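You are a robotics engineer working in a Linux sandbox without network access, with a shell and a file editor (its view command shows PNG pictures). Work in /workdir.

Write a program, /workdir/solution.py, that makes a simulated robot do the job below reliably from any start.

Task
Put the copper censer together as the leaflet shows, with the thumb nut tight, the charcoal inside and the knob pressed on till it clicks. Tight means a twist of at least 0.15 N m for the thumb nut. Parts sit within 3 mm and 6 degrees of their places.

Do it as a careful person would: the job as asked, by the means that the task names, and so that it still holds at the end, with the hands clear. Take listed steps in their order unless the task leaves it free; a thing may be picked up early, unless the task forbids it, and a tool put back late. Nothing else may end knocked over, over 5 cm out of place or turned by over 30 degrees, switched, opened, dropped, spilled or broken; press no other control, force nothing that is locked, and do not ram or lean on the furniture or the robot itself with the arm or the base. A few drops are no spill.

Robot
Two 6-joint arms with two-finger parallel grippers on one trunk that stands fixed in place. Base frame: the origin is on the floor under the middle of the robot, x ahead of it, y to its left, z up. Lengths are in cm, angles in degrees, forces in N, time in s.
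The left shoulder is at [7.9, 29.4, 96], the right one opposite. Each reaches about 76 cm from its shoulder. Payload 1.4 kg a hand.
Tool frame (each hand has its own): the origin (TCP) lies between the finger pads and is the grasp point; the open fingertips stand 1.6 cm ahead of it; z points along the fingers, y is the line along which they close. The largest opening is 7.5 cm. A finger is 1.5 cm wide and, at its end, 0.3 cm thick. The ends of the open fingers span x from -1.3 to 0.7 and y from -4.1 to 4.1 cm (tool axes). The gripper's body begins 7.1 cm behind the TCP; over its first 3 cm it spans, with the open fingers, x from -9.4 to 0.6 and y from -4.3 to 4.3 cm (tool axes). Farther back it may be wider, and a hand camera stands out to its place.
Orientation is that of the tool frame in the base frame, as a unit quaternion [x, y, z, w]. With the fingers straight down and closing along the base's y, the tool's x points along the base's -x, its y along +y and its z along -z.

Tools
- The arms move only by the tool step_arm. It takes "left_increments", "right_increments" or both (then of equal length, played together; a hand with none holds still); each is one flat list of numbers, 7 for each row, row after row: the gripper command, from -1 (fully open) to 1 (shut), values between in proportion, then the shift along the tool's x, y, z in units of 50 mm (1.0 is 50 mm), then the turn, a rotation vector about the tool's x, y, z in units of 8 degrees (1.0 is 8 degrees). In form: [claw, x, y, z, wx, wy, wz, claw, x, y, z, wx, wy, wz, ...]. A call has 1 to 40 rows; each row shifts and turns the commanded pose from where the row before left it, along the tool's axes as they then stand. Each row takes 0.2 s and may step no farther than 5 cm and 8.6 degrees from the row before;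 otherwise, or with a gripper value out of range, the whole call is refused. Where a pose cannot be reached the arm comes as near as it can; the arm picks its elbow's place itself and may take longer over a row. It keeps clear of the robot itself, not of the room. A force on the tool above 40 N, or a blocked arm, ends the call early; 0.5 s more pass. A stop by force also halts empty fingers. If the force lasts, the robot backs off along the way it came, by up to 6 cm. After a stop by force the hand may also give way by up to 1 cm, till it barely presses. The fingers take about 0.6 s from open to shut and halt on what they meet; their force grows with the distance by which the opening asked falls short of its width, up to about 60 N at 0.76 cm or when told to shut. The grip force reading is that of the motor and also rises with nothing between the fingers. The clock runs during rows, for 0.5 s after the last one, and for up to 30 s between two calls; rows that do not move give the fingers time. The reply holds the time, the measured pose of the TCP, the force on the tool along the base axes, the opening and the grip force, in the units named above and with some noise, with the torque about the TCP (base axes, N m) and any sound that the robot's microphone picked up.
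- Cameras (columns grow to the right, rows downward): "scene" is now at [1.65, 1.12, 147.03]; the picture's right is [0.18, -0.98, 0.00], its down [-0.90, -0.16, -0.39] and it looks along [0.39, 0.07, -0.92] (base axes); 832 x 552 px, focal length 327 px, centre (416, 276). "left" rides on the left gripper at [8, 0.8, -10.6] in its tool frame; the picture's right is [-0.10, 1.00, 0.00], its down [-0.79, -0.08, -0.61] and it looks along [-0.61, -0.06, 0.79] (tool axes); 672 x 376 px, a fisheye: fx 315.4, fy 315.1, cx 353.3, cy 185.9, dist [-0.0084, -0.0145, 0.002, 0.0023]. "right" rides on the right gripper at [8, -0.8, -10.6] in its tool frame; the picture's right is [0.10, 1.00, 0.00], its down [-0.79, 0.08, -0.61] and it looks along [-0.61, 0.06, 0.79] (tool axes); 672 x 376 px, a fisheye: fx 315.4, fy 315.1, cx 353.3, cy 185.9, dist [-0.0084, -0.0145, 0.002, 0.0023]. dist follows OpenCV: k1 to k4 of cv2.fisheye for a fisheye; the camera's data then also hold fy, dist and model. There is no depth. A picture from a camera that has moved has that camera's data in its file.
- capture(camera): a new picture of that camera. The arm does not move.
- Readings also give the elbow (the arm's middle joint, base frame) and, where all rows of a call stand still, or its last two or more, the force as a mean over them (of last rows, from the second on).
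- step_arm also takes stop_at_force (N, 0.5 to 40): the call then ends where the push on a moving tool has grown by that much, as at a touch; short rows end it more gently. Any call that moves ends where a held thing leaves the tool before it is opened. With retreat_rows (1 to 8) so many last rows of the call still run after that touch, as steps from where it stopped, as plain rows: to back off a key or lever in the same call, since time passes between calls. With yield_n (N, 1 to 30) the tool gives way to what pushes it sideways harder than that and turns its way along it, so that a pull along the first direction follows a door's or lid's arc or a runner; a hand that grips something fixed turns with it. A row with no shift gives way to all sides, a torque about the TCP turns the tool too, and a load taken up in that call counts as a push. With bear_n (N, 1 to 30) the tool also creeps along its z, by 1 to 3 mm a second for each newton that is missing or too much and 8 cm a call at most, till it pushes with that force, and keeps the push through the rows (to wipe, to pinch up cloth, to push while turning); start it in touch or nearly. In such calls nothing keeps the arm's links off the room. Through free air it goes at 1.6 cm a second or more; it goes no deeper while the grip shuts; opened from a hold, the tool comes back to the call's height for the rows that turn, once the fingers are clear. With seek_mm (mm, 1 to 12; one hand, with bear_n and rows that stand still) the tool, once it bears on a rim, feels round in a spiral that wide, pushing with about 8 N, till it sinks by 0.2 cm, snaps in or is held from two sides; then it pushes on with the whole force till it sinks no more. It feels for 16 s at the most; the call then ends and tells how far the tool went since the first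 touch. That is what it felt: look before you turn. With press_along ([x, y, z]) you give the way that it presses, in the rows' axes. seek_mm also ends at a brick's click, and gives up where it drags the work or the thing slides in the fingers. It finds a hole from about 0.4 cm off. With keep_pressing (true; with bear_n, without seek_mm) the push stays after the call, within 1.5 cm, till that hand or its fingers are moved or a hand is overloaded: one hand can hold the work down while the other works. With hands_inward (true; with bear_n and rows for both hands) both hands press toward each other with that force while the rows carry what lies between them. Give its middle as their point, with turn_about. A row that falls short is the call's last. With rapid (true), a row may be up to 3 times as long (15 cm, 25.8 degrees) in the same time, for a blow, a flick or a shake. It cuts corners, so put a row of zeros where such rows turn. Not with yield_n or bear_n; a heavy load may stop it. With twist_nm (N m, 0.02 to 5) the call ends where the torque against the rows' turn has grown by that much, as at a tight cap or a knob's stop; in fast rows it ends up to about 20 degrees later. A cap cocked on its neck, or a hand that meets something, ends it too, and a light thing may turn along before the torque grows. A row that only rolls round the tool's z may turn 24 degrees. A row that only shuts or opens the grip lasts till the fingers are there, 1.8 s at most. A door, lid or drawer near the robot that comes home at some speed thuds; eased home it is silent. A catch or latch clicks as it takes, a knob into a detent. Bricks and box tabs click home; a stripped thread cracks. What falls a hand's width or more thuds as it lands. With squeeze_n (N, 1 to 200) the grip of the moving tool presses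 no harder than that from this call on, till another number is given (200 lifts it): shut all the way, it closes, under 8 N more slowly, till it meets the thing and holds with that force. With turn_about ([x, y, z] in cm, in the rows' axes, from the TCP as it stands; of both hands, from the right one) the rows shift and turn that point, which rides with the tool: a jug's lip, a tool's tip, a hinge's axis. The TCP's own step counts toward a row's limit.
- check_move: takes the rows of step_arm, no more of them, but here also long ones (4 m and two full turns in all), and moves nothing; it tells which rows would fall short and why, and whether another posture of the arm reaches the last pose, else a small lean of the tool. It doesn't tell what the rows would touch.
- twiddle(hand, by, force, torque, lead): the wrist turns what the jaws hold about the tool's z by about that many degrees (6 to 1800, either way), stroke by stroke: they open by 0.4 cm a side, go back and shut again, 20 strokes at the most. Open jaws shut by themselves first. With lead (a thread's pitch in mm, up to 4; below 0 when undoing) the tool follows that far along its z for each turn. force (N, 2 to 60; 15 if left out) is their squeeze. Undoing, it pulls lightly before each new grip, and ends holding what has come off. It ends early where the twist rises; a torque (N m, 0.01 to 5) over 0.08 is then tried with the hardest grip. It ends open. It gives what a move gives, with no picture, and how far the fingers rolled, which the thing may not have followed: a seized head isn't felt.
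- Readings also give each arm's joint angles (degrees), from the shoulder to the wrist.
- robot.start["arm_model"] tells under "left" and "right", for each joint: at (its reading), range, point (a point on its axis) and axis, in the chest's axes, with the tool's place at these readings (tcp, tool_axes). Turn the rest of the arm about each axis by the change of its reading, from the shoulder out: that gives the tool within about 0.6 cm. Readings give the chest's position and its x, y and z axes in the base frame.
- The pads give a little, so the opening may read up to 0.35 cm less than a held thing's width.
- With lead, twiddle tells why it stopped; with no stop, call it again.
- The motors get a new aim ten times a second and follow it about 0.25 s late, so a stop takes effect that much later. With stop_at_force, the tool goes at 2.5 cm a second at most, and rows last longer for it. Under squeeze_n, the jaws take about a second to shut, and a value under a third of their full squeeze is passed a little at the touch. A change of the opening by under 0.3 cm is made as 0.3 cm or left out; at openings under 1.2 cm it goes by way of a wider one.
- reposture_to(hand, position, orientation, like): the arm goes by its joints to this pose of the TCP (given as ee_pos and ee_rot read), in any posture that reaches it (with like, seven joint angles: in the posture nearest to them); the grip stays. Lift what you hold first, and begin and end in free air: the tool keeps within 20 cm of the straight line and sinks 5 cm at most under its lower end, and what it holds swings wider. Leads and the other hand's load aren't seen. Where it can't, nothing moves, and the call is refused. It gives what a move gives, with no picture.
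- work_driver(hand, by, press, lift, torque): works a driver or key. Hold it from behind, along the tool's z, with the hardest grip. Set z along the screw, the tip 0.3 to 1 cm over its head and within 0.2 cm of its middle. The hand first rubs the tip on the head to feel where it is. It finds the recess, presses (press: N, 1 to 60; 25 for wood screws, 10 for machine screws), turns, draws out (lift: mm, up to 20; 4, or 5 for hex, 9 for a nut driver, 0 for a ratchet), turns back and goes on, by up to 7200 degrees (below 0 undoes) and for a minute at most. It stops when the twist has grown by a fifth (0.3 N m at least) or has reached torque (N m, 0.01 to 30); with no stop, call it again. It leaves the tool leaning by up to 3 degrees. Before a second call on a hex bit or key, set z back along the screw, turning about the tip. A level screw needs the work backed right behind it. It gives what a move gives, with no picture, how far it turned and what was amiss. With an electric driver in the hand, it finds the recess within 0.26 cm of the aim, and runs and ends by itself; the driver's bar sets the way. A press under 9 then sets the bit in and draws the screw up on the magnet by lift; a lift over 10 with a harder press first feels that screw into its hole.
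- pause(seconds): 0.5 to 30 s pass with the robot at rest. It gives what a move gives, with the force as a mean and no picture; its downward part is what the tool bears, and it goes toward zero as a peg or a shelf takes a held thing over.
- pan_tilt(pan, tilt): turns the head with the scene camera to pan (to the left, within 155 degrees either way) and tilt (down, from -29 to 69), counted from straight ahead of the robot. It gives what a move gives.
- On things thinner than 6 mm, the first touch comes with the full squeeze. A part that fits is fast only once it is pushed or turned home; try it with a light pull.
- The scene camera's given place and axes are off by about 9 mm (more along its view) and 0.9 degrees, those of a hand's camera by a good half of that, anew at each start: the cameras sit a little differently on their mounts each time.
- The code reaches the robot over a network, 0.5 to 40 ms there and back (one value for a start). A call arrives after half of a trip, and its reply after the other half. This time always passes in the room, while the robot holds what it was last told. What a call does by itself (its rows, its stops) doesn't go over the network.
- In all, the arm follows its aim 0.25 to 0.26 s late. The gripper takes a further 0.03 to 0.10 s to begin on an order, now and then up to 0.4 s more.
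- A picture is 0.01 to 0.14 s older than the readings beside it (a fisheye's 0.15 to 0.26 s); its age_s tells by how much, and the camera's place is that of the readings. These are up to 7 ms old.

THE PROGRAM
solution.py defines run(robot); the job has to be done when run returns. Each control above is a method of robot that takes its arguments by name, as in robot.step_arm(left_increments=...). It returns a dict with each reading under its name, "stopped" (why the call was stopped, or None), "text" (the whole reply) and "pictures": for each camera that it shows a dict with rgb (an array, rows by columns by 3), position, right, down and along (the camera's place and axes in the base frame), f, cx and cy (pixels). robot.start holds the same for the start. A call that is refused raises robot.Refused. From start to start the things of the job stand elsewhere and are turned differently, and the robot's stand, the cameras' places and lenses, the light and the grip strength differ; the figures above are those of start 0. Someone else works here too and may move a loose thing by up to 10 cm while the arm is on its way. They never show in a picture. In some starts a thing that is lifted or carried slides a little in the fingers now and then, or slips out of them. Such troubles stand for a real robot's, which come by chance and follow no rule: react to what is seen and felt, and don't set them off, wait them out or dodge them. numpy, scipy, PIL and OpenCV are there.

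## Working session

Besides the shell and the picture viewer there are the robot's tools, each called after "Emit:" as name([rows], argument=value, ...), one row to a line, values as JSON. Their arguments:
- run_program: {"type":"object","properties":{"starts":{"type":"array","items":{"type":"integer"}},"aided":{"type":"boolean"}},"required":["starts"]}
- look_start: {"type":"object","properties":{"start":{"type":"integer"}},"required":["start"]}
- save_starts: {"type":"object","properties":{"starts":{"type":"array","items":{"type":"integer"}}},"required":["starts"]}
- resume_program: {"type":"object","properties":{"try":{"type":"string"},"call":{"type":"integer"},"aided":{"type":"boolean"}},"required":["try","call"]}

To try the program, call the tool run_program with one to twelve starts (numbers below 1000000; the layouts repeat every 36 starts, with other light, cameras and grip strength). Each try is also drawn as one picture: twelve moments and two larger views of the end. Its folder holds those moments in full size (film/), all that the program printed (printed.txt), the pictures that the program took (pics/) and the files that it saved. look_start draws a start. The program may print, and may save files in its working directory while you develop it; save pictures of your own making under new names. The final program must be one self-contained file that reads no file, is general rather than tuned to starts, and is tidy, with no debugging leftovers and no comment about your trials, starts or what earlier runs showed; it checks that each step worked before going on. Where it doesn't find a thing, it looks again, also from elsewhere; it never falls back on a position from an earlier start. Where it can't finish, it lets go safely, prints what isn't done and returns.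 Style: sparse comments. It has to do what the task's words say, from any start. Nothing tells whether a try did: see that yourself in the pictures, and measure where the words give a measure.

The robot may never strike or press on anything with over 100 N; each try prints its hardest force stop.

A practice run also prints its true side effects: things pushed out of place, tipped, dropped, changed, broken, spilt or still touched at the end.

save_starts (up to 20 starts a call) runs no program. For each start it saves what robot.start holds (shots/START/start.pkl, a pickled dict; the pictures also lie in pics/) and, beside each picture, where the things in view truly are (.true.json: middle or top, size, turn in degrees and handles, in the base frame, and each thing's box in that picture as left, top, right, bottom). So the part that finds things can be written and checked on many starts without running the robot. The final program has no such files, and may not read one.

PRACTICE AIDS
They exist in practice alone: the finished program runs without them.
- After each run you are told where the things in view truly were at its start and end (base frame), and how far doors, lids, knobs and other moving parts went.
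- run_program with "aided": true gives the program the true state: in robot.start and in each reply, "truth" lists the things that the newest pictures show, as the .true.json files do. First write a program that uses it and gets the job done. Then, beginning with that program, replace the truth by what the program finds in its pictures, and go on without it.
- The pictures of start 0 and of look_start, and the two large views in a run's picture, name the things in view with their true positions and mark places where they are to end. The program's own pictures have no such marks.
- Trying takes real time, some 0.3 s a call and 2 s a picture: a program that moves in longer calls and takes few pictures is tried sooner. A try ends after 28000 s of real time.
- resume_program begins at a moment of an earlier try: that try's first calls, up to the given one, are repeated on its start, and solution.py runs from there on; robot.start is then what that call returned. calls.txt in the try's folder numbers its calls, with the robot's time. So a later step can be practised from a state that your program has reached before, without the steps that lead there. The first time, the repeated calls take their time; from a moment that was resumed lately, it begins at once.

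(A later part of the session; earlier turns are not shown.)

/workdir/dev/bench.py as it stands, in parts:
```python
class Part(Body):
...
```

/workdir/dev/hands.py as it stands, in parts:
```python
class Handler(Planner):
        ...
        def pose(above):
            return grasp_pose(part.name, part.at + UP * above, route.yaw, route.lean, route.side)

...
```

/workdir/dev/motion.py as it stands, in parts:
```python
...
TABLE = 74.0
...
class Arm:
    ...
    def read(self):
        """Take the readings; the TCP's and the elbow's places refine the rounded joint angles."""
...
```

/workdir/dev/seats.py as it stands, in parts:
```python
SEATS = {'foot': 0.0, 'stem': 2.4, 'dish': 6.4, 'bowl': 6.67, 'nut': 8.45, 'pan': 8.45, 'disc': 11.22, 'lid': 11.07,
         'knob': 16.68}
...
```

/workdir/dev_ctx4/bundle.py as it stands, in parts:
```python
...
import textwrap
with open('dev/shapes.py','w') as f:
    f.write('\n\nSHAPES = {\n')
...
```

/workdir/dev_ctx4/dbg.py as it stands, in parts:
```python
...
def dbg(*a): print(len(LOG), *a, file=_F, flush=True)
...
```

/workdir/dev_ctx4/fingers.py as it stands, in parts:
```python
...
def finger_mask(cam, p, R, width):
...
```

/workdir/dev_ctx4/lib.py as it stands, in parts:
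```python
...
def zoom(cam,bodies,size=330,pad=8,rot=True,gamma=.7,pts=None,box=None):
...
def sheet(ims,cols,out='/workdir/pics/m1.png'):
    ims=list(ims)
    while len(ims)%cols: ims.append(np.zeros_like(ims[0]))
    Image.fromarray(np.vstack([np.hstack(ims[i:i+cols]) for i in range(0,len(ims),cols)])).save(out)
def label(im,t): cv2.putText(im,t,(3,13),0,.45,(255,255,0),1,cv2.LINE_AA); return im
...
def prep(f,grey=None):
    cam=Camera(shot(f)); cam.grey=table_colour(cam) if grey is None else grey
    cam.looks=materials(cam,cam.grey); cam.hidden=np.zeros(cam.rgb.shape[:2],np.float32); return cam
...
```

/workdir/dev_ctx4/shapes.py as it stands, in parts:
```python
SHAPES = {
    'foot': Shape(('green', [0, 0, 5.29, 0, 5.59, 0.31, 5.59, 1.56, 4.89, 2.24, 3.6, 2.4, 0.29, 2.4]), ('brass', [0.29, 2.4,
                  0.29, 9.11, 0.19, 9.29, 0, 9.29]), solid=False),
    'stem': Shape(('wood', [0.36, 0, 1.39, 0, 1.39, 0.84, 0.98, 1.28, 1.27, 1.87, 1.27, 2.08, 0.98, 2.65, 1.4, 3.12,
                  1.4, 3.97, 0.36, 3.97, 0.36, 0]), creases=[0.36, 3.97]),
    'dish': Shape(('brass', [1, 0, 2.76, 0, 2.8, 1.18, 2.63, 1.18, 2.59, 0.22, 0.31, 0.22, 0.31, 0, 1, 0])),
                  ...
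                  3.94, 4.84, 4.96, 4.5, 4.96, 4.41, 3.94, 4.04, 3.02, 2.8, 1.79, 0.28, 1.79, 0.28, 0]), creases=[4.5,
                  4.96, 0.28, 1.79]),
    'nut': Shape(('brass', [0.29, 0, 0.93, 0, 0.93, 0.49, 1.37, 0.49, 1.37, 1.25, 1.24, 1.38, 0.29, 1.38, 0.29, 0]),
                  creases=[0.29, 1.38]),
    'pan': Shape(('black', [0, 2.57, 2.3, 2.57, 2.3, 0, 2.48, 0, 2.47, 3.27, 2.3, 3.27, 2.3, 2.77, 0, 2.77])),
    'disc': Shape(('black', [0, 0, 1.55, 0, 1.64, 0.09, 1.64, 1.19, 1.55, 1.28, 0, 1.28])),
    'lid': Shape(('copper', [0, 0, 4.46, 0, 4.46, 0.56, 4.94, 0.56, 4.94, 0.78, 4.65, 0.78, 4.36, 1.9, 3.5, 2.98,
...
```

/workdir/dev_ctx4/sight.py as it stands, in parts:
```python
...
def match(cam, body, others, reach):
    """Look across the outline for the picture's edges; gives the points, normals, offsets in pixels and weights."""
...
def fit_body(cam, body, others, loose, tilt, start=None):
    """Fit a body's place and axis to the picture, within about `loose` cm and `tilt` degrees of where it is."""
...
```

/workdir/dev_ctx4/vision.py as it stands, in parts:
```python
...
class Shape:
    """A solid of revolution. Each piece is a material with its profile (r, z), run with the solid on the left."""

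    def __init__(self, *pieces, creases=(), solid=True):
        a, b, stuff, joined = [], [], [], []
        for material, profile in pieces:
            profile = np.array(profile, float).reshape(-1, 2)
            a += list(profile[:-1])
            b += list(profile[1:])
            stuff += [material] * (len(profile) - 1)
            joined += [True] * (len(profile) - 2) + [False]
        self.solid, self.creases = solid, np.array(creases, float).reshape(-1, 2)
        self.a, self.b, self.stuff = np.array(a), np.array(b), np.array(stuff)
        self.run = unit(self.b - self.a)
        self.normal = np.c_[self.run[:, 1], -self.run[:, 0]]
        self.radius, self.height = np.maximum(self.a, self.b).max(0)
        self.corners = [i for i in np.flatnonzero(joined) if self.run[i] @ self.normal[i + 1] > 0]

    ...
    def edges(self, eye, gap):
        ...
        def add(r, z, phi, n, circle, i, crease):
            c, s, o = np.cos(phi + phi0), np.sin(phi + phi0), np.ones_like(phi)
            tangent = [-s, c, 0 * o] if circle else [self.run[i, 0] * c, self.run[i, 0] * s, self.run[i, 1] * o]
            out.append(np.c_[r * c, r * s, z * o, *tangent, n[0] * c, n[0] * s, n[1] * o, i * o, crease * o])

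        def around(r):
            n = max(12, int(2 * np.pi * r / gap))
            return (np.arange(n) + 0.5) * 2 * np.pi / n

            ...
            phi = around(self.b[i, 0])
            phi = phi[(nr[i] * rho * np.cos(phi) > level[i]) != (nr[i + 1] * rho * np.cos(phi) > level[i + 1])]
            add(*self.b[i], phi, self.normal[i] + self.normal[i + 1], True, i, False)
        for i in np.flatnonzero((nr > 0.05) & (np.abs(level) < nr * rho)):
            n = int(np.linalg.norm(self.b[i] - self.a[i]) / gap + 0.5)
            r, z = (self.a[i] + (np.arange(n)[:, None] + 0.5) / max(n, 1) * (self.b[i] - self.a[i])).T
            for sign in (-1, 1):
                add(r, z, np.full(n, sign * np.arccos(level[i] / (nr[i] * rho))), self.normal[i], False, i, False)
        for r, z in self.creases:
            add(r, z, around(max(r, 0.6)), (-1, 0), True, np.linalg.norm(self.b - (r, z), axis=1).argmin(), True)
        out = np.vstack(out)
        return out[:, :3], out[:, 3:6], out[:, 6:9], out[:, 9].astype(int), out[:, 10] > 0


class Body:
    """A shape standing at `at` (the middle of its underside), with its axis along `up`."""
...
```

```bash
cd /workdir; cat > dev/t3.py <<'EOF'
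exec(open('/workdir/dev/lib.py').read())
log=pickle.load(open(f'/workdir/runs/{sys.argv[1]}/log.pkl','rb'))
for l in log[int(sys.argv[2]):int(sys.argv[3])]:
    a=l['arms'][sys.argv[4]]; R=a['R']
    print(l['n'],l['control'],len(list(l['args'].values())[0])//7 if l['control']=='step_arm' else '',a['q'],a['aim']-a['q'],a['p'],'z',R[:,2],'w',a['w'])
EOF
python3 dev/t3.py 030_start108 255 286 left
```

```text
256 step_arm 8 [28.72 29.54 91.8  41.61 86.97 -3.49] [-0.18 -0.6  -0.06  0.87 -0.45 -0.11] [42.79  8.72 87.28] z [ 0.28 -0.18 -0.94] w 2.54
257 step_arm 10 [28.72 32.44 91.73 41.65 87.01 -3.49] [-0.1  -3.52  0.06  0.7   0.88 -0.11] [42.38  8.96 85.31] z [ 0.24 -0.15 -0.96] w 2.54
258 step_arm 2 [28.74 32.46 91.71 41.73 87.   -3.52] [-0.17  1.71  0.05 -0.15 -0.31 -0.06] [42.35  8.95 85.3 ] z [ 0.24 -0.15 -0.96] w 2.54
259 step_arm 14 [28.77 32.47 91.71 41.72 87.02 -3.51] [-0.2   2.4   0.05 -0.14 -0.33 -0.07] [42.34  8.94 85.3 ] z [ 0.24 -0.15 -0.96] w 2.54
260 step_arm 21 [  28.     41.08   76.85   71.16   72.26 -114.6 ] [  0.56  -6.2   14.91 -29.59  14.43 111.02] [42.61  8.66 85.48] z [-0.23 -0.19 -0.96] w 2.54
261 step_arm 6 [  27.82   40.86   76.94   71.06   71.99 -114.8 ] [ 0.38  1.4  -0.21  0.43  1.75 -1.01] [42.68  8.68 85.6 ] z [-0.22 -0.19 -0.96] w 2.54
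262 step_arm 2 [  27.9    40.79   77.02   70.99   71.96 -114.81] [-0.04 -3.48 -0.22  0.13  0.01  0.12] [42.65  8.62 85.61] z [-0.22 -0.2  -0.96] w 2.54
263 step_arm 5 [  27.81   40.98   76.91   71.03   71.98 -114.81] [ 0.05 -3.87 -0.11  0.09 -0.01  0.11] [42.69  8.68 85.53] z [-0.22 -0.19 -0.96] w 2.54
264 step_arm 4 [  27.8    40.98   76.9    71.03   71.99 -114.81] [-0.05 -0.64  0.12 -0.09 -0.29 -0.09] [42.7   8.69 85.53] z [-0.22 -0.19 -0.96] w 3.94
265 step_arm 3 [  27.71   40.99   76.91   71.02   72.   -114.8 ] [ 0.04 -0.66  0.12 -0.08 -0.3  -0.1 ] [42.73  8.75 85.51] z [-0.22 -0.19 -0.96] w 3.94
266 step_arm 4 [  27.72   40.99   76.91   71.02   71.99 -114.8 ] [-0.07 -0.46  0.01 -0.05 -0.27 -0.1 ] [42.73  8.74 85.52] z [-0.22 -0.19 -0.96] w 5.15
267 step_arm 3 [  27.71   40.99   76.9    71.02   72.   -114.8 ] [-0.07 -0.46  0.01 -0.05 -0.27 -0.1 ] [42.74  8.74 85.52] z [-0.22 -0.19 -0.96] w 5.15
268 step_arm 4 [  27.72   40.98   76.89   71.02   71.99 -114.8 ] [-0.07 -0.46  0.02 -0.05 -0.26 -0.1 ] [42.74  8.74 85.53] z [-0.22 -0.19 -0.96] w 5.15
269 step_arm 40 [-46.82  -2.07 101.3   70.32  85.72 -18.68] [ 74.47  42.59 -24.38   0.66 -14.   -96.22] [ 24.32  48.8  100.12] z [ 0.18  0.14 -0.97] w 5.15
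270 step_arm 6 [-57.13  -7.69 106.35  68.2   87.61  -4.69] [  9.43   4.54  -4.02   1.14  -1.16 -12.46] [ 20.06  50.02 100.2 ] z [ 0.15  0.22 -0.96] w 5.15
271 pan_tilt  [-57.14  -7.69 106.36  68.2   87.61  -4.57] [-0.82 -0.95  0.78 -0.67  0.7   0.73] [ 20.06  50.02 100.2 ] z [ 0.15  0.22 -0.96] w 5.15
272 capture  [-57.14  -7.69 106.36  68.2   87.61  -4.57] [-0.82 -0.95  0.78 -0.67  0.7   0.73] [ 20.06  50.02 100.2 ] z [ 0.15  0.22 -0.96] w 5.15
273 step_arm 29 [28.62 36.9  76.11 60.02 87.59 -3.42] [-86.58 -45.55  31.02   7.5    0.72  -0.42] [42.38  9.23 88.86] z [ 0.14 -0.09 -0.99] w 4.02
274 pause  [28.63 36.9  76.1  60.01 87.59 -3.42] [ 0.54  1.14 -0.7  -0.79  1.02  0.94] [42.39  9.21 88.87] z [ 0.14 -0.09 -0.99] w 4.02
275 capture  [28.63 36.9  76.1  60.01 87.59 -3.42] [ 0.54  1.14 -0.7  -0.79  1.02  0.94] [42.39  9.21 88.87] z [ 0.14 -0.09 -0.99] w 4.02
276 step_arm 9 [29.21 38.09 81.86 52.08 87.4  -3.53] [-0.04 -0.05 -6.46  7.14  1.21  1.05] [42.36  8.74 85.32] z [ 0.15 -0.09 -0.98] w 4.02
277 step_arm 19 [27.21 38.68 81.59 64.22 97.12 96.97] [   2.49    0.76    1.11  -12.99   -9.93 -100.36] [42.05  8.49 85.  ] z [ 0.04  0.16 -0.99] w 4.02
278 pause  [27.22 38.68 81.58 64.24 97.13 97.09] [-0.47  1.26 -0.71  0.28 -0.91  0.7 ] [42.06  8.49 85.01] z [ 0.04  0.16 -0.99] w 4.02
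279 capture  [27.22 38.68 81.58 64.24 97.13 97.09] [-0.47  1.26 -0.71  0.28 -0.91  0.7 ] [42.06  8.49 85.01] z [ 0.04  0.16 -0.99] w 4.02
280 step_arm 5 [27.19 38.71 81.49 64.02 96.99 97.17] [-0.44  1.22 -0.61  0.5  -0.78  0.61] [42.23  8.45 84.97] z [ 0.05  0.15 -0.99] w 2.54
281 step_arm 3 [27.24 38.73 81.52 62.4  97.1  88.72] [-0.49  1.2  -0.64  2.12 -0.89  9.07] [42.23  8.41 84.94] z [ 0.08  0.14 -0.99] w 2.54
282 step_arm 3 [27.25 38.62 81.62 62.31 97.11 88.5 ] [-0.05  1.59 -0.05 -0.72 -0.52 -1.05] [42.22  8.42 84.97] z [ 0.08  0.14 -0.99] w 2.54
283 step_arm 3 [27.25 38.6  81.63 62.3  97.12 88.5 ] [-0.   -0.22 -0.03  0.06 -0.42  0.24] [42.22  8.41 84.98] z [ 0.08  0.14 -0.99] w 4.06
284 step_arm 8 [ 27.44  38.58  81.61  66.76  95.92 113.47] [ -0.19  -0.2   -0.01  -4.4    0.78 -24.73] [42.14  8.3  85.03] z [ 0.    0.16 -0.99] w 4.06
285 step_arm 8 [ 27.37  38.6   81.59  66.6   96.6  113.58] [ 0.6  -0.35  0.11  0.69 -1.62  1.16] [42.33  8.49 84.99] z [ 0.01  0.16 -0.99] w 4.06
286 step_arm 5 [ 27.31  38.6   81.6   66.62  96.67 113.49] [ 0.14 -0.37  0.09  0.09  0.85 -0.  ] [42.34  8.55 84.99] z [ 0.01  0.17 -0.99] w 2.54
```

```bash
cd /workdir; cat > seg.sh <<'EOF'
#!/bin/bash
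# seg.sh RUN from to [width]
awk -v a=$2 -v b=$3 '$1>=a && $1<=b' runs/$1/dbg.txt | grep -v -e ' nudge' -e ' dip ' -e ' search' -e '  at ' -e ' lift ' -e '   fit' -e 'still' -e CHECKP | sed -e 's/shift.*held/held/' -e 's/ shift \[.*//' -e 's/np.float64//g' -e 's/; the commanded pose.*//' | cut -c1-${4:-190}
EOF
chmod +x seg.sh; ./seg.sh 030_start115 538 576; echo; ./seg.sh 030_start101 250 372 | grep -e stroke -e RETRY
```

```text
538 LOOK right p [ 50.77 -13.6   88.27]
538    SITS pan [ 0.06  0.11 -0.13] tilt [ 2.01 -1.14] 0.68 TRUE pan off [ 0.  -0.1] z 0.01 tilt 0 rel 243 base yaw 140
538 STEP lay the charcoal on the pan 929 47
538 PICK disc (15, 0, (-35.230354609059006), (20.24532639475505), array([ 50.8 , -13.46,  85.22])) right
538 travel right [ 54.04 -38.55  80.55] z 90.54592582628906 margin 0.7 27
541 LOOK right p [ 53.9  -38.52  80.81]
544 LOOK right p [ 54.53 -38.79  77.66]
547 LOOK right p [ 54.11 -38.61  76.3 ]
547    miss [ 0.03 -0.09  0.24]
547    miss [ 0.03 -0.09  0.24]
548    width 3.17 moved [-0.04 -0.1   0.03]
551    hold 1.0 [-0.03  0.01  0.06] [ 1.16 -0.11 -0.29]
551 LOOK right p [ 54.33 -38.56  78.67] held disc at [ 54.61 -38.72  76.54] up [-2.53  0.91] tilt 2.7/0 err [0.18 0.09 0.08] rel-foot est [  3.81 -25.26] err [-0.11  0.15]
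551 travel right [ 50.58 -13.55  91.37] z 88.67087336394262 margin 0.3 23
554    hold 0.87 [ 0.01  0.   -0.01] [-0.17 -0.1   0.04]
554 LOOK right p [ 50.66 -13.27  91.53] held disc at [ 50.81 -13.21  89.39] up [1.52 0.62] tilt 1.6/2 err [ 0.42 -0.   -0.07] rel-foot est [0.01 0.24] err [0.13 0.04]
557    hold 0.97 [-0.02  0.02 -0.  ] [ 0.26 -0.13 -0.06]
557 LOOK right p [ 50.59 -13.57  88.26] held disc at [ 50.79 -13.47  86.12] up [0.28 0.07] tilt 0.3/1 err [ 0.49 -0.17 -0.04] rel-foot est [-0.05  0.09] err [ 0.15 -0.01]
557    over [-0.05  0.09 -0.6 ]
564    peck [0. 0.] -> [-0.11  0.01 -0.22]
566    hold 0.0 [0. 0. 0.] [0. 0. 0.]
566    hold again None 0.0 [0. 0. 0.] [0. 0. 0.]
566 LOOK right p [ 50.57 -13.6   87.25] held disc at [ 50.75 -13.52  85.11] up [0.86 0.53] tilt 1.0/1 err [ 0.46 -0.01 -0.15] rel-foot est [-0.08 -0.03] err [0.13 0.08]
566    MISS [-0.08 -0.03 -0.11] TRUE disc off [-0.2  0. ] z 0.04 tilt 1 rel 168 base yaw 23
572 LOOK right p [ 50.52 -13.64  89.  ]
572    SITS disc [0. 0. 0.] tilt [0. 0.] 0.0 TRUE disc off [-0.4  0. ] z 1.74 tilt 2 rel 51 base yaw 140
572 STEP put the lid on 975 49
572 PICK lid (15, 0, (-4.3795131874164515), (20.20740682703011), array([ 50.87, -13.47,  85.07])) right
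572 travel right [ 48.04 -33.21  85.74] z 91.73592582628908 margin 1.1 20
575 LOOK right p [ 47.73 -33.21  85.71]
575 RETRY the lid is not where it was

261    stroke 0 206 pad [-0.14  0.08  0.9 ] twist 0.08 lag 0.89 TRUE nut off [0. 0.] z 0.56 tilt 0 rel 284 base yaw -160
266    stroke 0 206 pad [ 0.13 -0.02  1.  ] twist 0.09 lag 0.96 
273    stroke 0 207 pad [-0.07  0.06  0.91] twist 0.09 lag 0.63 TRUE nut off [0. 0.] z 0.46 tilt 1 rel 228 base yaw -163
278    stroke 0 207 pad [0.21 0.05 1.03] twist 0.07 lag 0.81 
285    stroke 0 206 pad [-0.05  0.14  1.1 ] twist 0.05 lag 0.97 TRUE nut off [0. 0.] z 0.36 tilt 0 rel 173 base yaw -167
292    stroke 0 207 pad [ 0.03 -0.19  1.24] twist 0.06 lag 1.21 
300    stroke 0 207 pad [0.15 0.06 1.12] twist 0.07 lag 0.93 TRUE nut off [0. 0.] z 0.26 tilt 0 rel 117 base yaw -170
306    stroke 0 207 pad [0.26 0.03 1.45] twist 0.03 lag 0.85 
314 RETRY the fingers missed the thumb nut
332    stroke 0 208 pad [0.22 0.04 1.01] twist 0.09 lag 1.5 TRUE nut off [0. 0.] z 0.06 tilt 0 rel 63 base yaw -175
339    stroke 0 206 pad [ 0.11 -0.02  0.86] twist 0.13 lag 1.91 TRUE nut off [0. 0.] z 0.06 tilt 0 rel 235 base yaw 165
347    stroke 0 205 pad [ 0.26 -0.02  1.  ] twist 0.27 lag 2.4 TRUE nut off [0. 0.] z 0.06 tilt 0 rel 214 base yaw -22
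356    stroke 18 57 pad [0.26 0.05 1.05] twist 0.63 lag 4.51 TRUE nut off [0. 0.] z 0.06 tilt 0 rel 192 base yaw -26
364    stroke 18 57 pad [-0.07 -0.12  0.95] twist 0.66 lag 4.75 TRUE nut off [0. 0.] z 0.06 tilt 0 rel 170 base yaw -36
```

```bash
cd /workdir; ls runs/030_start115/look5[4-7]*; cat dev/looks.py
```

```text
runs/030_start115/look541.jpg
runs/030_start115/look544.jpg
runs/030_start115/look547.jpg
runs/030_start115/look551.jpg
runs/030_start115/look554.jpg
runs/030_start115/look557.jpg
runs/030_start115/look566.jpg
runs/030_start115/look572.jpg
runs/030_start115/look575.jpg
import sys,glob
from PIL import Image, ImageDraw
run=sys.argv[1]; ns=sys.argv[2].split(','); crop=tuple(int(v) for v in sys.argv[3].split(',')) if len(sys.argv)>3 else None
cols=int(sys.argv[4]) if len(sys.argv)>4 else 2; sc=float(sys.argv[5]) if len(sys.argv)>5 else 1
ims=[]
for n in ns:
    im=Image.open(f'/workdir/runs/{run}/look{int(n):03d}.jpg')
    if crop: im=im.crop(crop)
    if sc!=1: im=im.resize((int(im.width*sc),int(im.height*sc)),Image.LANCZOS)
    ImageDraw.Draw(im).text((3,3),n,fill=(255,255,0)); ims.append(im)
w,h=ims[0].size; W=Image.new('RGB',(w*min(cols,len(ims)),h*((len(ims)+cols-1)//cols)))
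for k,i in enumerate(ims): W.paste(i,((k%cols)*w,(k//cols)*h))
W.save('/workdir/pics/m1.png')
```

```bash
cd /workdir; python3 dev/looks.py 030_start115 538,557,566,572 350,100,950,600 2 1; python3 dev/t3.py 030_start115 556 572 right
```

```text
557 capture  [20.84 46.42 60.39 60.61 91.13 -3.25] [-0.98 -2.71  1.17 -0.62 -0.29 -1.33] [ 50.6  -13.7   88.25] z [ 0.22  0.07 -0.97] w 3.17
558 step_arm 8 [20.86 46.52 60.33 59.81 91.56 -3.18] [-1.01 -2.81  1.24  0.18 -0.72 -1.41] [ 50.96 -13.53  88.23] z [ 0.23  0.07 -0.97] w 3.17
559 step_arm 8 [20.85 46.51 60.72 60.2  91.39 -3.21] [-0.74 -0.92  0.02  0.88  0.85 -0.59] [ 50.62 -13.62  88.04] z [ 0.22  0.07 -0.97] w 3.17
560 step_arm 8 [20.9  46.52 60.69 60.19 91.4  -3.2 ] [-0.77 -0.83 -0.02  1.17 -0.05 -0.53] [ 50.62 -13.58  88.05] z [ 0.22  0.07 -0.97] w 3.17
561 step_arm 8 [20.85 46.54 60.7  59.96 91.5  -3.18] [-0.73 -0.85  0.36  1.05 -0.31 -0.58] [ 50.73 -13.61  88.03] z [ 0.22  0.07 -0.97] w 3.17
562 step_arm 6 [20.91 47.62 60.69 59.99 91.43 -3.22] [-0.73 -1.93  0.34  0.82  0.9  -0.53] [ 50.56 -13.61  87.18] z [ 0.2   0.06 -0.98] w 3.17
563 step_arm 2 [20.87 47.69 60.63 60.02 91.4  -3.19] [-0.75  1.52  0.42 -0.06 -0.05 -0.53] [ 50.57 -13.62  87.15] z [ 0.2   0.06 -0.98] w 3.17
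564 step_arm 2 [20.87 47.68 60.69 59.99 91.39 -3.19] [-0.75  2.24  0.36 -0.03 -0.05 -0.54] [ 50.56 -13.62  87.14] z [ 0.2   0.06 -0.98] w 3.17
565 pause  [20.87 47.68 60.69 59.99 91.39 -3.19] [-0.75  2.58  0.35 -0.03 -0.05 -0.54] [ 50.56 -13.62  87.13] z [ 0.2   0.06 -0.98] w 3.17
566 capture  [20.87 47.68 60.69 59.99 91.39 -3.19] [-0.75  2.58  0.35 -0.03 -0.05 -0.54] [ 50.56 -13.62  87.13] z [ 0.2   0.06 -0.98] w 3.17
567 step_arm 5 [20.89 47.58 60.68 59.92 91.44 -3.19] [-0.77  2.68  0.36  0.04 -0.09 -0.54] [ 50.62 -13.58  87.33] z [ 0.21  0.07 -0.98] w 3.17
568 step_arm 4 [20.88 47.53 60.76 59.89 91.44 -3.19] [-0.74 -0.63  0.29  0.1  -0.2  -0.55] [ 50.61 -13.59  87.34] z [ 0.21  0.07 -0.98] w 3.6
569 step_arm 6 [20.85 46.26 60.8  59.8  91.38 -3.17] [-0.71  0.64  0.25  0.18 -0.14 -0.57] [ 50.79 -13.53  88.32] z [ 0.23  0.08 -0.97] w 3.6
570 step_arm 3 [20.88 46.4  58.79 62.43 91.38 -3.2 ] [-0.72 -2.86  2.33 -2.55 -0.1  -0.55] [ 50.56 -13.6   89.09] z [ 0.22  0.07 -0.97] w 3.6
571 pause  [20.86 46.41 58.73 62.6  91.41 -3.2 ] [-0.74 -0.93 -1.48  1.09 -0.18 -0.52] [ 50.52 -13.64  89.1 ] z [ 0.21  0.07 -0.97] w 3.6
572 capture  [20.86 46.41 58.73 62.6  91.41 -3.2 ] [-0.74 -0.93 -1.48  1.09 -0.18 -0.52] [ 50.52 -13.64  89.1 ] z [ 0.21  0.07 -0.97] w 3.6
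```

View /workdir/pics/m1.png

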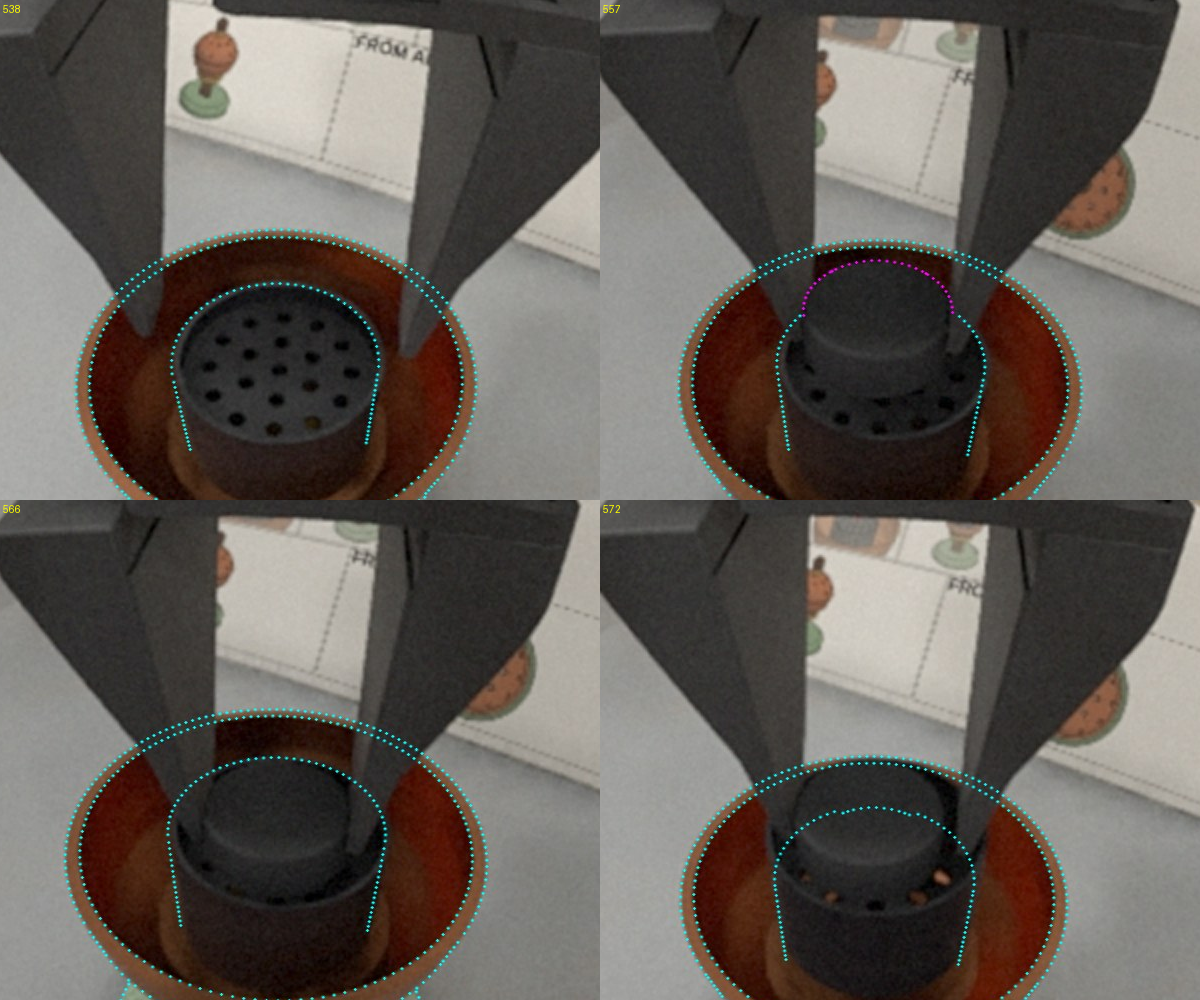

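```bash
cd /workdir; for r in 111 115; do grep -e stroke -e pull runs/030_start$r/dbg.txt | cut -c1-150 | tail -7; done; for d in runs/030*; do echo $d; awk '/PICK/{printf "\n %s %s %s:", $1,$3,$4} /peck/{printf " p"} /STEP/{printf " |%s",$1}' $d/dbg.txt | tr -d '\n' | tr -d '(,'; echo; done
```

```text
237    stroke 0 203 pad [-0.09  0.06  1.23] twist 0.06 lag 1.04 
245    stroke 0 203 pad [0.06 0.09 1.3 ] twist 0.07 lag 0.76 TRUE nut off [ 0.  -0.1] z 0.36 tilt 1 rel 18 base yaw -40
250    stroke 0 204 pad [-0.01  0.08  1.38] twist 0.05 lag 0.64 
259    stroke 0 204 pad [-0.48 -0.25  1.52] twist 0.09 lag 0.95 TRUE nut off [-0.1  0. ] z 0.26 tilt 1 rel 325 base yaw -44
267    stroke 0 204 pad [0.16 0.15 1.67] twist 0.15 lag 1.13 TRUE nut off [-0.1  0. ] z 0.06 tilt 1 rel 129 base yaw -61
276    stroke 18 56 pad [-0.02 -0.05  1.53] twist 0.69 lag 4.6 TRUE nut off [0. 0.] z 0.06 tilt 0 rel 80 base yaw -68
285    stroke 18 57 pad [ 0.09 -0.08  1.64] twist 0.65 lag 4.04 TRUE nut off [0. 0.] z 0.06 tilt 0 rel 78 base yaw -121
380    stroke 0 207 pad [-0.03 -0.07  0.95] twist 0.1 lag 1.13 
388    stroke 0 207 pad [-0.09  0.08  1.01] twist 0.08 lag 1.16 TRUE nut off [0.1 0. ] z 0.36 tilt 1 rel 332 base yaw -164
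394    stroke 0 208 pad [0.08 0.07 0.92] twist 0.08 lag 1.1 
402    stroke 0 208 pad [-0.08  0.01  0.98] twist 0.09 lag 1.28 TRUE nut off [0.1 0.1] z 0.16 tilt 1 rel 279 base yaw -171
410    stroke 0 207 pad [0.18 0.06 1.05] twist 0.21 lag 1.6 TRUE nut off [0. 0.] z 0.06 tilt 0 rel 89 base yaw 170
419    stroke 18 58 pad [-0.03 -0.05  0.85] twist 0.54 lag 3.8 TRUE nut off [0. 0.] z 0.06 tilt 0 rel 53 base yaw 164
428    stroke 18 55 pad [0.12 0.09 0.65] twist 0.79 lag 5.27 TRUE nut off [0. 0.] z 0.06 tilt 0 rel 37 base yaw 140
runs/030_start101
 |0 |11 11 foot 15: |43 43 stem 43: 74 stem 15: p |115 115 dish 19: p |157 157 bowl 19: p |206 206 nut 10: p p |256 |370 370 pan 23: p p p |429 429 disc 15: p p p |481 481 lid 15: p p |530 530 knob 18: p
runs/030_start102
 |0 |11 11 dish 15: 39 foot 19: |69 69 stem 15: 106 bowl 23: 132 stem 15: p |169 169 dish 15: p p p |223 223 bowl 19: p |266 266 nut 10: p |302
runs/030_start105
 |0 |11 11 foot 15: |37 37 stem 35: 67 stem 15: p |110 110 dish 15: p p |160 160 bowl 23: p |203 203 nut 26: 231 nut 10: p |264
runs/030_start108
 |0 |11 11 knob 14: 42 foot 15: |73 73 stem 15: p |112 112 dish 15: 134 dish 15: p |171 171 bowl 15: 192 bowl 15: p |230 230 nut 18: p |264
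runs/030_start111
 |0 |11 |11 11 stem 15: p |52 52 dish 15: p |92 92 bowl 15: p p |141 141 nut 10: 169 nut 10: p |200 |291 291 pan 15: p |325 325 disc 15: p p |365 365 lid 15: p |402 402 knob 18: 435 knob 10: p
runs/030_start115
 |0 |11 11 lid 15: 39 foot 15: |75 75 stem 15: p |115 115 dish 15: 143 dish 15: p p p p |212 212 bowl 39: 239 bowl 15: p |279 279 nut 10: 307 nut 10: p |343 |435 435 pan 43: 463 pan 15: p p p p |538 538 disc 15: p |572 572 lid 15: 587 lid 15: 604 lid 15: 620 lid 15: 636 lid 15: 652 lid 15:
```

```bash
cd /workdir; ./seg.sh 030_start108 120 135 230;  ./seg.sh 030_start108 178 192 230; ./seg.sh 030_start102 76 100 200
```

```text
121 LOOK left p [36.16 17.67 75.94]
121    miss [ 0.01 -0.05  0.07]
121    miss [ 0.01 -0.05  0.07]
122    width 5.66 moved [-0.06 -0.02 -0.01]
126    hold 0.69 [ 0.08  0.   -0.17] [-1.62  0.56  0.46]
126    hold again 0.9504501223564148 0.68 [ 0.03  0.01 -0.17] [-0.08  0.82  0.03]
126 LOOK left p [35.73 17.85 77.65] held dish at [35.88 17.78 75.94] up [ 2.26 -0.27] tilt 2.3/1 err [ 0.3  -0.02  0.03] rel-foot est [-6.75  9.19] err [-0.12  0.19]
126 travel left [42.42  8.69 88.99] z 83.6513815649677 margin 0.1 16
127   ! step_arm stopped in row 7 (left hand): the held thing left the tool
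127 RETRY the ash dish slipped out of the fingers
131 travel left [ 20.  50. 100.] z 84.27492698208752 margin 4.8 20
134 found dish [36.24 16.93 74.  ] [ 0.14 -0.17]
134 PICK dish (15, 0, (-23.355584131257277), (-30.285920968395402), array([42.63,  8.59, 80.4 ])) left
134 travel left [36.   17.03 80.45] z 80.44592582628907 margin 1.3 26
180 LOOK left p [45.16 34.87 79.12]
180    miss [0.1  0.04 0.18]
180    miss [0.1  0.04 0.18]
181    width 0.47 moved [-0.1   0.06 -0.19]
184    hold 0.35 [ 0.16 -0.37 -0.08] [-0.12  4.59 -0.69]
184    hold again 0.7504713535308838 0.54 [ 0.06 -0.7   0.01] [ 0.25  6.7  -0.98]
184 LOOK left p [44.78 34.84 80.88] held bowl at [45.1  29.4  76.22] up [0.11 6.73] tilt 6.8/7 err [ 0.51 -0.51 -0.12] rel-foot est [ 2.41 21.38] err [0.02 0.27]
184 travel left [44.9  12.35 92.55] z 86.87616375785667 margin 0.3 18
185   ! step_arm stopped in row 5 (left hand): the held thing left the tool
185 RETRY the bowl slipped out of the fingers
189 travel left [ 20.  50. 100.] z 86.55958400022143 margin 7.0 13
192 found bowl [44.69 33.59 74.  ] [ 0.09 -0.01]
192 PICK bowl (15, 1, (5.33348502922333), (-30.918114971091708), array([42.69,  8.01, 80.67])) left
192 travel left [44.   38.23 84.21] z 84.2081790482795 margin 2.9 19
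77 LOOK left p [40.18  1.74 80.1 ]
80 LOOK left p [40.29  1.67 78.48]
80    miss [ 0.14 -0.05  0.21]
80    miss [ 0.14 -0.05  0.21]
81    width 2.64 moved [ 0.16 -0.06  0.19]
84    hold 0.99 [-0.04 -0.01 -0.08] [ 1.54  0.43 -0.4 ]
84 LOOK left p [40.23  1.75 80.32] held stem at [40.3   1.67 75.95] up [-0.46  1.2 ] tilt 1.3/0 err [0.58 0.71 0.04] rel-foot est [ 1.26 -8.12] err [6.84 0.62]
84 travel left [39.02  9.77 91.66] z 84.32196293359453 margin 0.1 10
87    hold 1.0 [-0.    0.   -0.01] [ 0.25 -0.03 -0.06]
87 LOOK left p [38.63  9.88 91.7 ] held stem at [38.61  9.88 87.34] up [0.38 0.32] tilt 0.5/2 err [0.53 0.79 0.02] rel-foot est [-0.43  0.09] err [6.79 0.7 ]
87 RETRY the foot is not where it was
89 travel left [ 20.  50. 100.] z 91.69580654526318 margin 1.5 22
92 found foot [46.   11.23 74.  ] [0.7  1.53]
92 travel left [34.98  3.46 80.36] z 82.36117204557334 margin 1.3 34
96    hold 0.99 [ 0.01  0.01 -0.  ] [-0.13 -0.06  0.03]
96 LOOK left p [35.19  3.19 80.24] held stem at [35.25  3.22 75.88] up [-0.63 -0.1 ] tilt 0.6/1 err [0.53 0.62 0.06] rel-foot est [-10.53  -7.34] err [ 0.05 -0.25]
97    lower [ 0.1  -0.11  0.01]
99    hold 1.0 [ 0.   -0.   -0.01] [ 0.07  0.03 -0.02]
99 LOOK left p [35.03  3.33 78.37] held stem at [35.07  3.34 74.02] up [-0.36  0.32] tilt 0.5/1 err [0.66 0.75 0.  ] rel-foot est [-10.76  -7.31] err [ 0.12 -0.2 ]
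```

```bash
cd /workdir; python3 - <<'EOF'
from PIL import Image
fs=['030_start101/look481','030_start111/look365','030_start111/look325','030_start101/look570']
W=Image.new('RGB',(1200,1000))
for k,f in enumerate(fs): W.paste(Image.open(f'runs/{f}.jpg').crop((350,150,950,650)),((k%2)*600,(k//2)*500))
W.save('pics/m1.png')
EOF
./seg.sh 030_start101 445 481 | grep -e MISS -e peck -e hold -e SITS; ./seg.sh 030_start111 340 365 | grep -e MISS -e peck -e hold -e SITS
```

```text
446    hold 1.0 [-0.    0.01  0.01] [ 0.03  0.04 -0.01]
449    hold 0.53 [0.09 0.11 0.06] [-0.21 -0.8   0.06]
449    hold again 0.9953438639640808 0.62 [-0.03  0.    0.34] [ 5.1  -0.68 -1.05]
454    peck [0. 0.] -> [-0.1  -0.09 -0.01]
456    hold 0.33 [ 0.01 -0.04  0.01] [-0.05  0.19  0.01]
456    hold again None 0.4 [ 0.04 -0.21  0.02] [-0.51  0.57  0.13]
456    MISS [ 0.01 -0.18  0.07] TRUE disc off [ 0.1 -0.2] z -0.06 tilt 0 rel 314 base yaw -3
459    hold 0.94 [ 0.   -0.05  0.04] [ 0.58  0.53 -0.15]
464    peck [-0.    0.13] -> [-0.14  0.1  -0.01]
466    hold 1.0 [-0.01 -0.04  0.01] [ 0.23 -0.01 -0.06]
466    MISS [-0.13  0.14  0.06] TRUE disc off [0.  0.2] z -0.06 tilt 1 rel 315 base yaw -3
469    hold 0.67 [-0.    0.02  0.02] [ 0.21  0.43 -0.05]
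469    hold again 1.0 0.67 [-0.04  0.03  0.06] [-0.8   3.74  0.32]
472    peck [0.09 0.03] -> [ 0.02 -0.06 -0.08]
474    hold 1.0 [-0.    0.05 -0.01] [ 0.01 -0.17 -0.  ]
474    MISS [ 0.05 -0.05  0.02] TRUE disc off [0.1 0. ] z -0.06 tilt 0 rel 314 base yaw -3
481    SITS disc [ 0.04 -0.07  0.03] tilt [0.53 0.86] 0.8 TRUE disc off [ 0.1 -0.1] z -0.06 tilt 0 rel 347 base yaw -36
341    hold 0.91 [ 0.02  0.   -0.03] [ 0.13 -0.13 -0.03]
344    hold 0.72 [-0. -0. -0.] [-0.15  0.16  0.04]
344    hold again 1.0 0.76 [-0.01  0.04 -0.02] [-2.3   3.8   0.79]
347    peck [0. 0.] -> [-0.08 -0.   -0.1 ]
349    hold 0.71 [-0.03  0.03 -0.03] [-0.07 -0.1   0.02]
349    hold again 1.0 0.8 [ 0.04  0.02 -0.26] [-7.97  1.35  2.82]
349    MISS [-0.1   0.08 -0.04] TRUE disc off [0.  0.1] z 0.04 tilt 2 rel 184 base yaw -128
352    hold 0.34 [-0.   -0.02  0.  ] [ 0.14  0.14 -0.04]
352    hold again 0.9995869398117065 0.42 [-0.15 -0.04  0.18] [ 2.85 -4.54 -0.5 ]
356    peck [ 0.07 -0.06] -> [ 0.    0.01 -0.25]
358    hold 0.0 [0. 0. 0.] [0. 0. 0.]
358    hold again None 0.0 [0. 0. 0.] [0. 0. 0.]
358    MISS [ 0.05  0.06 -0.09] TRUE disc off [0.1 0.1] z -0.06 tilt 0 rel 184 base yaw -128
365    SITS disc [-0.1  0.1  0.1] tilt [2.04 1.46] 0.74 TRUE disc off [-0.1  0.1] z -0.06 tilt 0 rel 178 base yaw -121
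```

View /workdir/pics/m1.png

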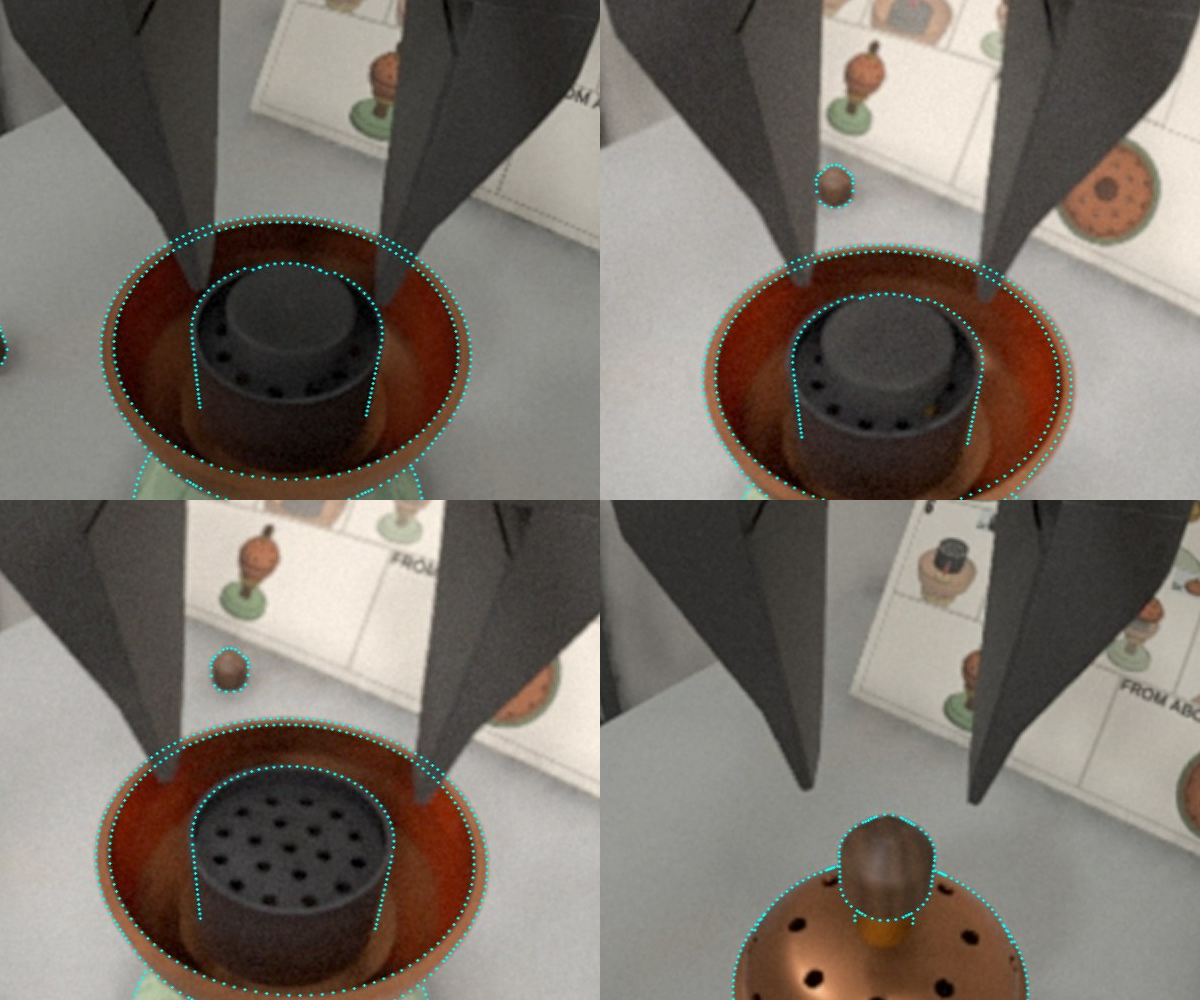

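```bash
cd /workdir; python3 - <<'EOF'
s=open('dev/vision.py').read()
s=s.replace("np.array(creases, float).reshape(-1, 2)","np.array(creases, float).reshape(-1, 3)")
s=s.replace('''    """A solid of revolution. Each piece is a material with its profile (r, z), run with the solid on the left."""''','''    """A solid of revolution. Each piece is a material with its profile (r, z), run with the solid on the left.
    A crease (r, z, way) is a circle within the outline where it gets darker outward (1) or inward (-1)."""''')
s=s.replace('''        for r, z in self.creases:
            add(r, z, around(max(r, 0.6)), (-1, 0), True, np.linalg.norm(self.b - (r, z), axis=1).argmin(), True)''','''        for r, z, way in self.creases:
            add(r, z, around(max(r, 0.6)), (way, 0), True, np.linalg.norm(self.b - (r, z), axis=1).argmin(), True)''')
open('dev/vision.py','w').write(s)
s=open('dev/shapes.py').read()
s=s.replace("creases=[0.36, 3.97]","creases=[0.36, 3.97, -1]").replace("4.96, 0.28, 1.79])","4.96, -1, 0.28, 1.79, -1])").replace("creases=[0.29, 1.38]","creases=[0.29, 1.38, -1]")
s=s.replace("2.3, 2.77, 0, 2.77])),","2.3, 2.77, 0, 2.77]), creases=[2.47, 3.27, 1]),").replace("1.55, 1.28, 0, 1.28])),","1.55, 1.28, 0, 1.28]), creases=[1.59, 1.24, 1]),")
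open('dev/shapes.py','w').write(s)
EOF
cat >> dev/lib.py <<'EOF'
def replay(run):
    """logged looks of a run: (entry, cam, standing parts, held body, truth)"""
    log=pickle.load(open(f'/workdir/runs/{run}/log.pkl','rb'))
    fs=sorted(f for f in glob.glob(f'/workdir/runs/{run}/pics/*.png') if '/000_' not in f)
    L=[l for l in log if l and l['control']=='capture']
    assert len(fs)==len(L),(len(fs),len(L))
    for f,l in zip(fs,L): l['file']=f; l['T']={t['name'].split()[-1]:t for t in l['reply'].get('truth',[])}
    return L
def load_look(l):
    k=l['look']; cam=prep(l['file'],k['grey']); cam.at,cam.R=k['at'],k['R']
    cam.hidden=finger_mask(cam,k['p'],k['Rt'],k['w'])
    P={}
    for n,(at,up) in k['bodies'].items(): P[n]=Part(n,at); P[n].up=up
    return cam,P,(Body(SHAPES[k['load']],*k['held']) if k['load'] else None)
EOF
cat > dev/t4.py <<'EOF'
exec(open('/workdir/dev/lib.py').read())
ims=[]
for run in ['029_start101','030_start101','030_start111','030_start115']:
  for l in replay(run):
    k=l.get('look')
    if not k: continue
    for n in ('pan','disc'):
        b=k['held'] if k['load']==n else k['bodies'].get(n)
        f=k['bodies'].get('foot')
        if b is None or f is None or n not in l['T'] or 'bowl' not in l['T']: continue
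        if abs(b[0][2]-TABLE-SEATS[n])>0.3 or np.linalg.norm((k['p']-b[0]))>9 or 'lid' in k['bodies'] and k['bodies']['lid'][0][2]>80 or k['load']=='lid': continue
        if n=='pan' and (k['load']=='disc'): continue
        cam,P,held=load_look(l); body=Body(SHAPES[n],np.r_[b[0][:2],TABLE+SEATS[n]]); others=[p for m,p in P.items() if m!=n]
        tr=np.subtract(l['T'][n]['centre'][:2],l['T']['bowl']['centre'][:2]); out=[]
        bowl,sb=fit_body(cam,P['bowl'],[p for m,p in P.items() if m!='bowl']+([held] if held else []),(0.3,0.3,0.01),0.1)
        for cre in (False,True):
            keep=SHAPES[n].creases
            if not cre: SHAPES[n].creases=keep[:0]
            g,sh=fit_body(cam,body,others,(0.3,0.3,0.01),0.1)
            X,nr,off,w,cr=match(cam,g,others,2)
            SHAPES[n].creases=keep
            out.append(f'{(g.at-bowl.at)[:2]-tr} {sh:.2f}')
        print(run,l['n'],n,'held' if k['load']==n else '    ','true',tr,'err was',(b[0]-f[0])[:2]-tr,'old',out[0],'new',out[1],'ridge',f'{((w>.05)&(abs(off)<1))[cr].mean():.2f}',f'{np.median(off[cr&(w>.05)]):.2f}')
        if len(ims)<12 and (n=='disc' or l['n']%2): ims.append(label(zoom(cam,[g],260,gamma=.55),f"{run[-3:]} {l['n']}"))
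sheet(ims,4)
EOF
python3 dev/t4.py
```

```text
029_start101 387 pan held true [0.3 0.2] err was [-0.03  0.  ] old [-0.08 -0.01] 0.61 new [0.02 0.01] 0.11 ridge 0.43 1.30
029_start101 399 pan held true [0.3 0.2] err was [0.02 0.06] old [0.07 0.12] 0.59 new [0.08 0.08] 0.70 ridge 0.59 0.36
029_start101 413 pan held true [0.3 0.1] err was [0.02 0.  ] old [-0.07 -0.03] 0.71 new [ 0.09 -0.02] 0.39 ridge 0.65 0.61
029_start101 425 pan held true [0.2 0.2] err was [-0.02 -0.04] old [-0.07 -0.05] 0.71 new [ 0.01 -0.03] 0.58 ridge 0.42 1.62
029_start101 437 pan held true [0.3 0.2] err was [ 0.   -0.06] old [-0.04 -0.11] 0.69 new [ 0.02 -0.05] 0.49 ridge 0.41 1.53
029_start101 449 pan held true [0.3 0. ] err was [-0.05  0.1 ] old [-0.1   0.05] 0.72 new [-0.03  0.08] 0.66 ridge 0.41 1.67
029_start101 459 pan held true [0.2 0. ] err was [0.05 0.06] old [-0.03  0.02] 0.68 new [0.06 0.06] 0.14 ridge 0.40 1.26
029_start101 474 pan held true [0.1 0. ] err was [0.04 0.05] old [-0.03  0.02] 0.75 new [0.05 0.05] 0.62 ridge 0.43 1.34
029_start101 481 pan      true [0.1 0. ] err was [-0.1  0. ] old [-0.01  0.06] 0.58 new [0.01 0.08] 0.60 ridge 0.45 0.76
030_start101 403 pan held true [-0.1  0. ] err was [ 0.01 -0.08] old [-0.02 -0.06] 0.68 new [ 0.09 -0.01] 0.57 ridge 0.43 1.18
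030_start101 414 pan held true [0.  0.1] err was [0.05 0.04] old [0.08 0.13] 0.53 new [0.09 0.11] 0.52 ridge 0.53 0.53
030_start101 423 pan held true [0. 0.] err was [-0.06 -0.08] old [-0.12 -0.09] 0.65 new [ 0.03 -0.06] 0.35 ridge 0.74 0.55
030_start101 429 pan      true [0. 0.] err was [0. 0.] old [-0.01  0.04] 0.54 new [0.   0.05] 0.52 ridge 0.47 0.53
030_start101 456 disc held true [ 0.1 -0.2] err was [-0.09  0.02] old [-0.05 -0.03] 0.82 new [-0.07 -0.02] 0.75 ridge 0.42 0.94
030_start101 466 disc held true [0.  0.2] err was [-0.13 -0.06] old [-0.07 -0.03] 1.00 new [-0.09 -0.01] 0.96 ridge 0.43 0.57
030_start101 474 disc held true [0.1 0. ] err was [-0.05 -0.05] old [-0.05 -0.09] 0.92 new [-0.08 -0.03] 0.85 ridge 0.40 1.04
030_start101 481 pan      true [0. 0.] err was [0. 0.] old [-0.01  0.01] 0.46 new [-0.04 -0.01] 0.48 ridge 0.71 0.25
030_start101 481 disc      true [0.1 0. ] err was [-0.1  0. ] old [-0.02 -0.06] 0.70 new [-0.06 -0.03] 0.68 ridge 0.57 0.59
030_start111 319 pan held true [-0.1  0. ] err was [0.05 0.06] old [-0.06 -0.02] 0.56 new [0.02 0.07] 0.19 ridge 0.45 0.25
030_start111 325 pan      true [-0.1  0. ] err was [0.1 0. ] old [ 0.03 -0.05] 0.56 new [ 0.08 -0.01] 0.52 ridge 0.48 0.29
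030_start111 349 disc held true [-0.1  0.1] err was [-0.   -0.02] old [-0.03  0.01] 0.73 new [-0.02 -0.01] 0.77 ridge 0.70 0.12
030_start111 358 disc held true [0.  0.1] err was [ 0.05 -0.04] old [ 0.04 -0.14] 0.88 new [ 0.03 -0.12] 0.88 ridge 0.38 0.53
030_start111 365 pan      true [-0.2  0.1] err was [ 0.2 -0.1] old [ 0.11 -0.09] 0.44 new [ 0.09 -0.09] 0.41 ridge 0.38 0.45
030_start111 365 disc      true [0.  0.1] err was [ 0.  -0.1] old [0.02 0.09] 0.86 new [0.05 0.02] 0.65 ridge 0.32 0.18
030_start115 492 pan held true [-0.1 -0.2] err was [0.01 0.  ] old [-0.07 -0.02] 0.53 new [0.02 0.  ] 0.42 ridge 0.48 0.10
030_start115 505 pan held true [0.2 0.1] err was [-0.06  0.01] old [-0.1  0. ] 0.53 new [ 0.02 -0.07] 0.45 ridge 0.61 0.25
030_start115 516 pan held true [-0.1  0.2] err was [-0.01 -0.03] old [-0.04  0.01] 0.59 new [ 0.03 -0.04] 0.45 ridge 0.21 -0.30
030_start115 532 pan held true [ 0.1 -0.1] err was [-0.03  0.05] old [-0.14 -0.04] 0.62 new [-0.04 -0.  ] 0.32 ridge 0.64 0.55
030_start115 538 pan      true [ 0.1 -0.1] err was [-0.1  0.1] old [-0.13  0.08] 0.50 new [-0.03  0.08] 0.50 ridge 0.62 0.60
030_start115 566 disc held true [-0.1 -0.1] err was [0.02 0.07] old [0.07 0.09] 0.75 new [0.03 0.12] 0.77 ridge 0.25 0.68
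030_start115 572 pan      true [-0.2 -0.1] err was [0.2 0.1] old [0.4  0.24] 0.13 new [0.12 0.02] 0.10 ridge 0.12 -0.20
030_start115 572 disc      true [-0.3  0. ] err was [0.3 0. ] old [ 0.3 -0. ] 0.00 new [0.38 0.07] 0.00 ridge 0.25 -0.06
```

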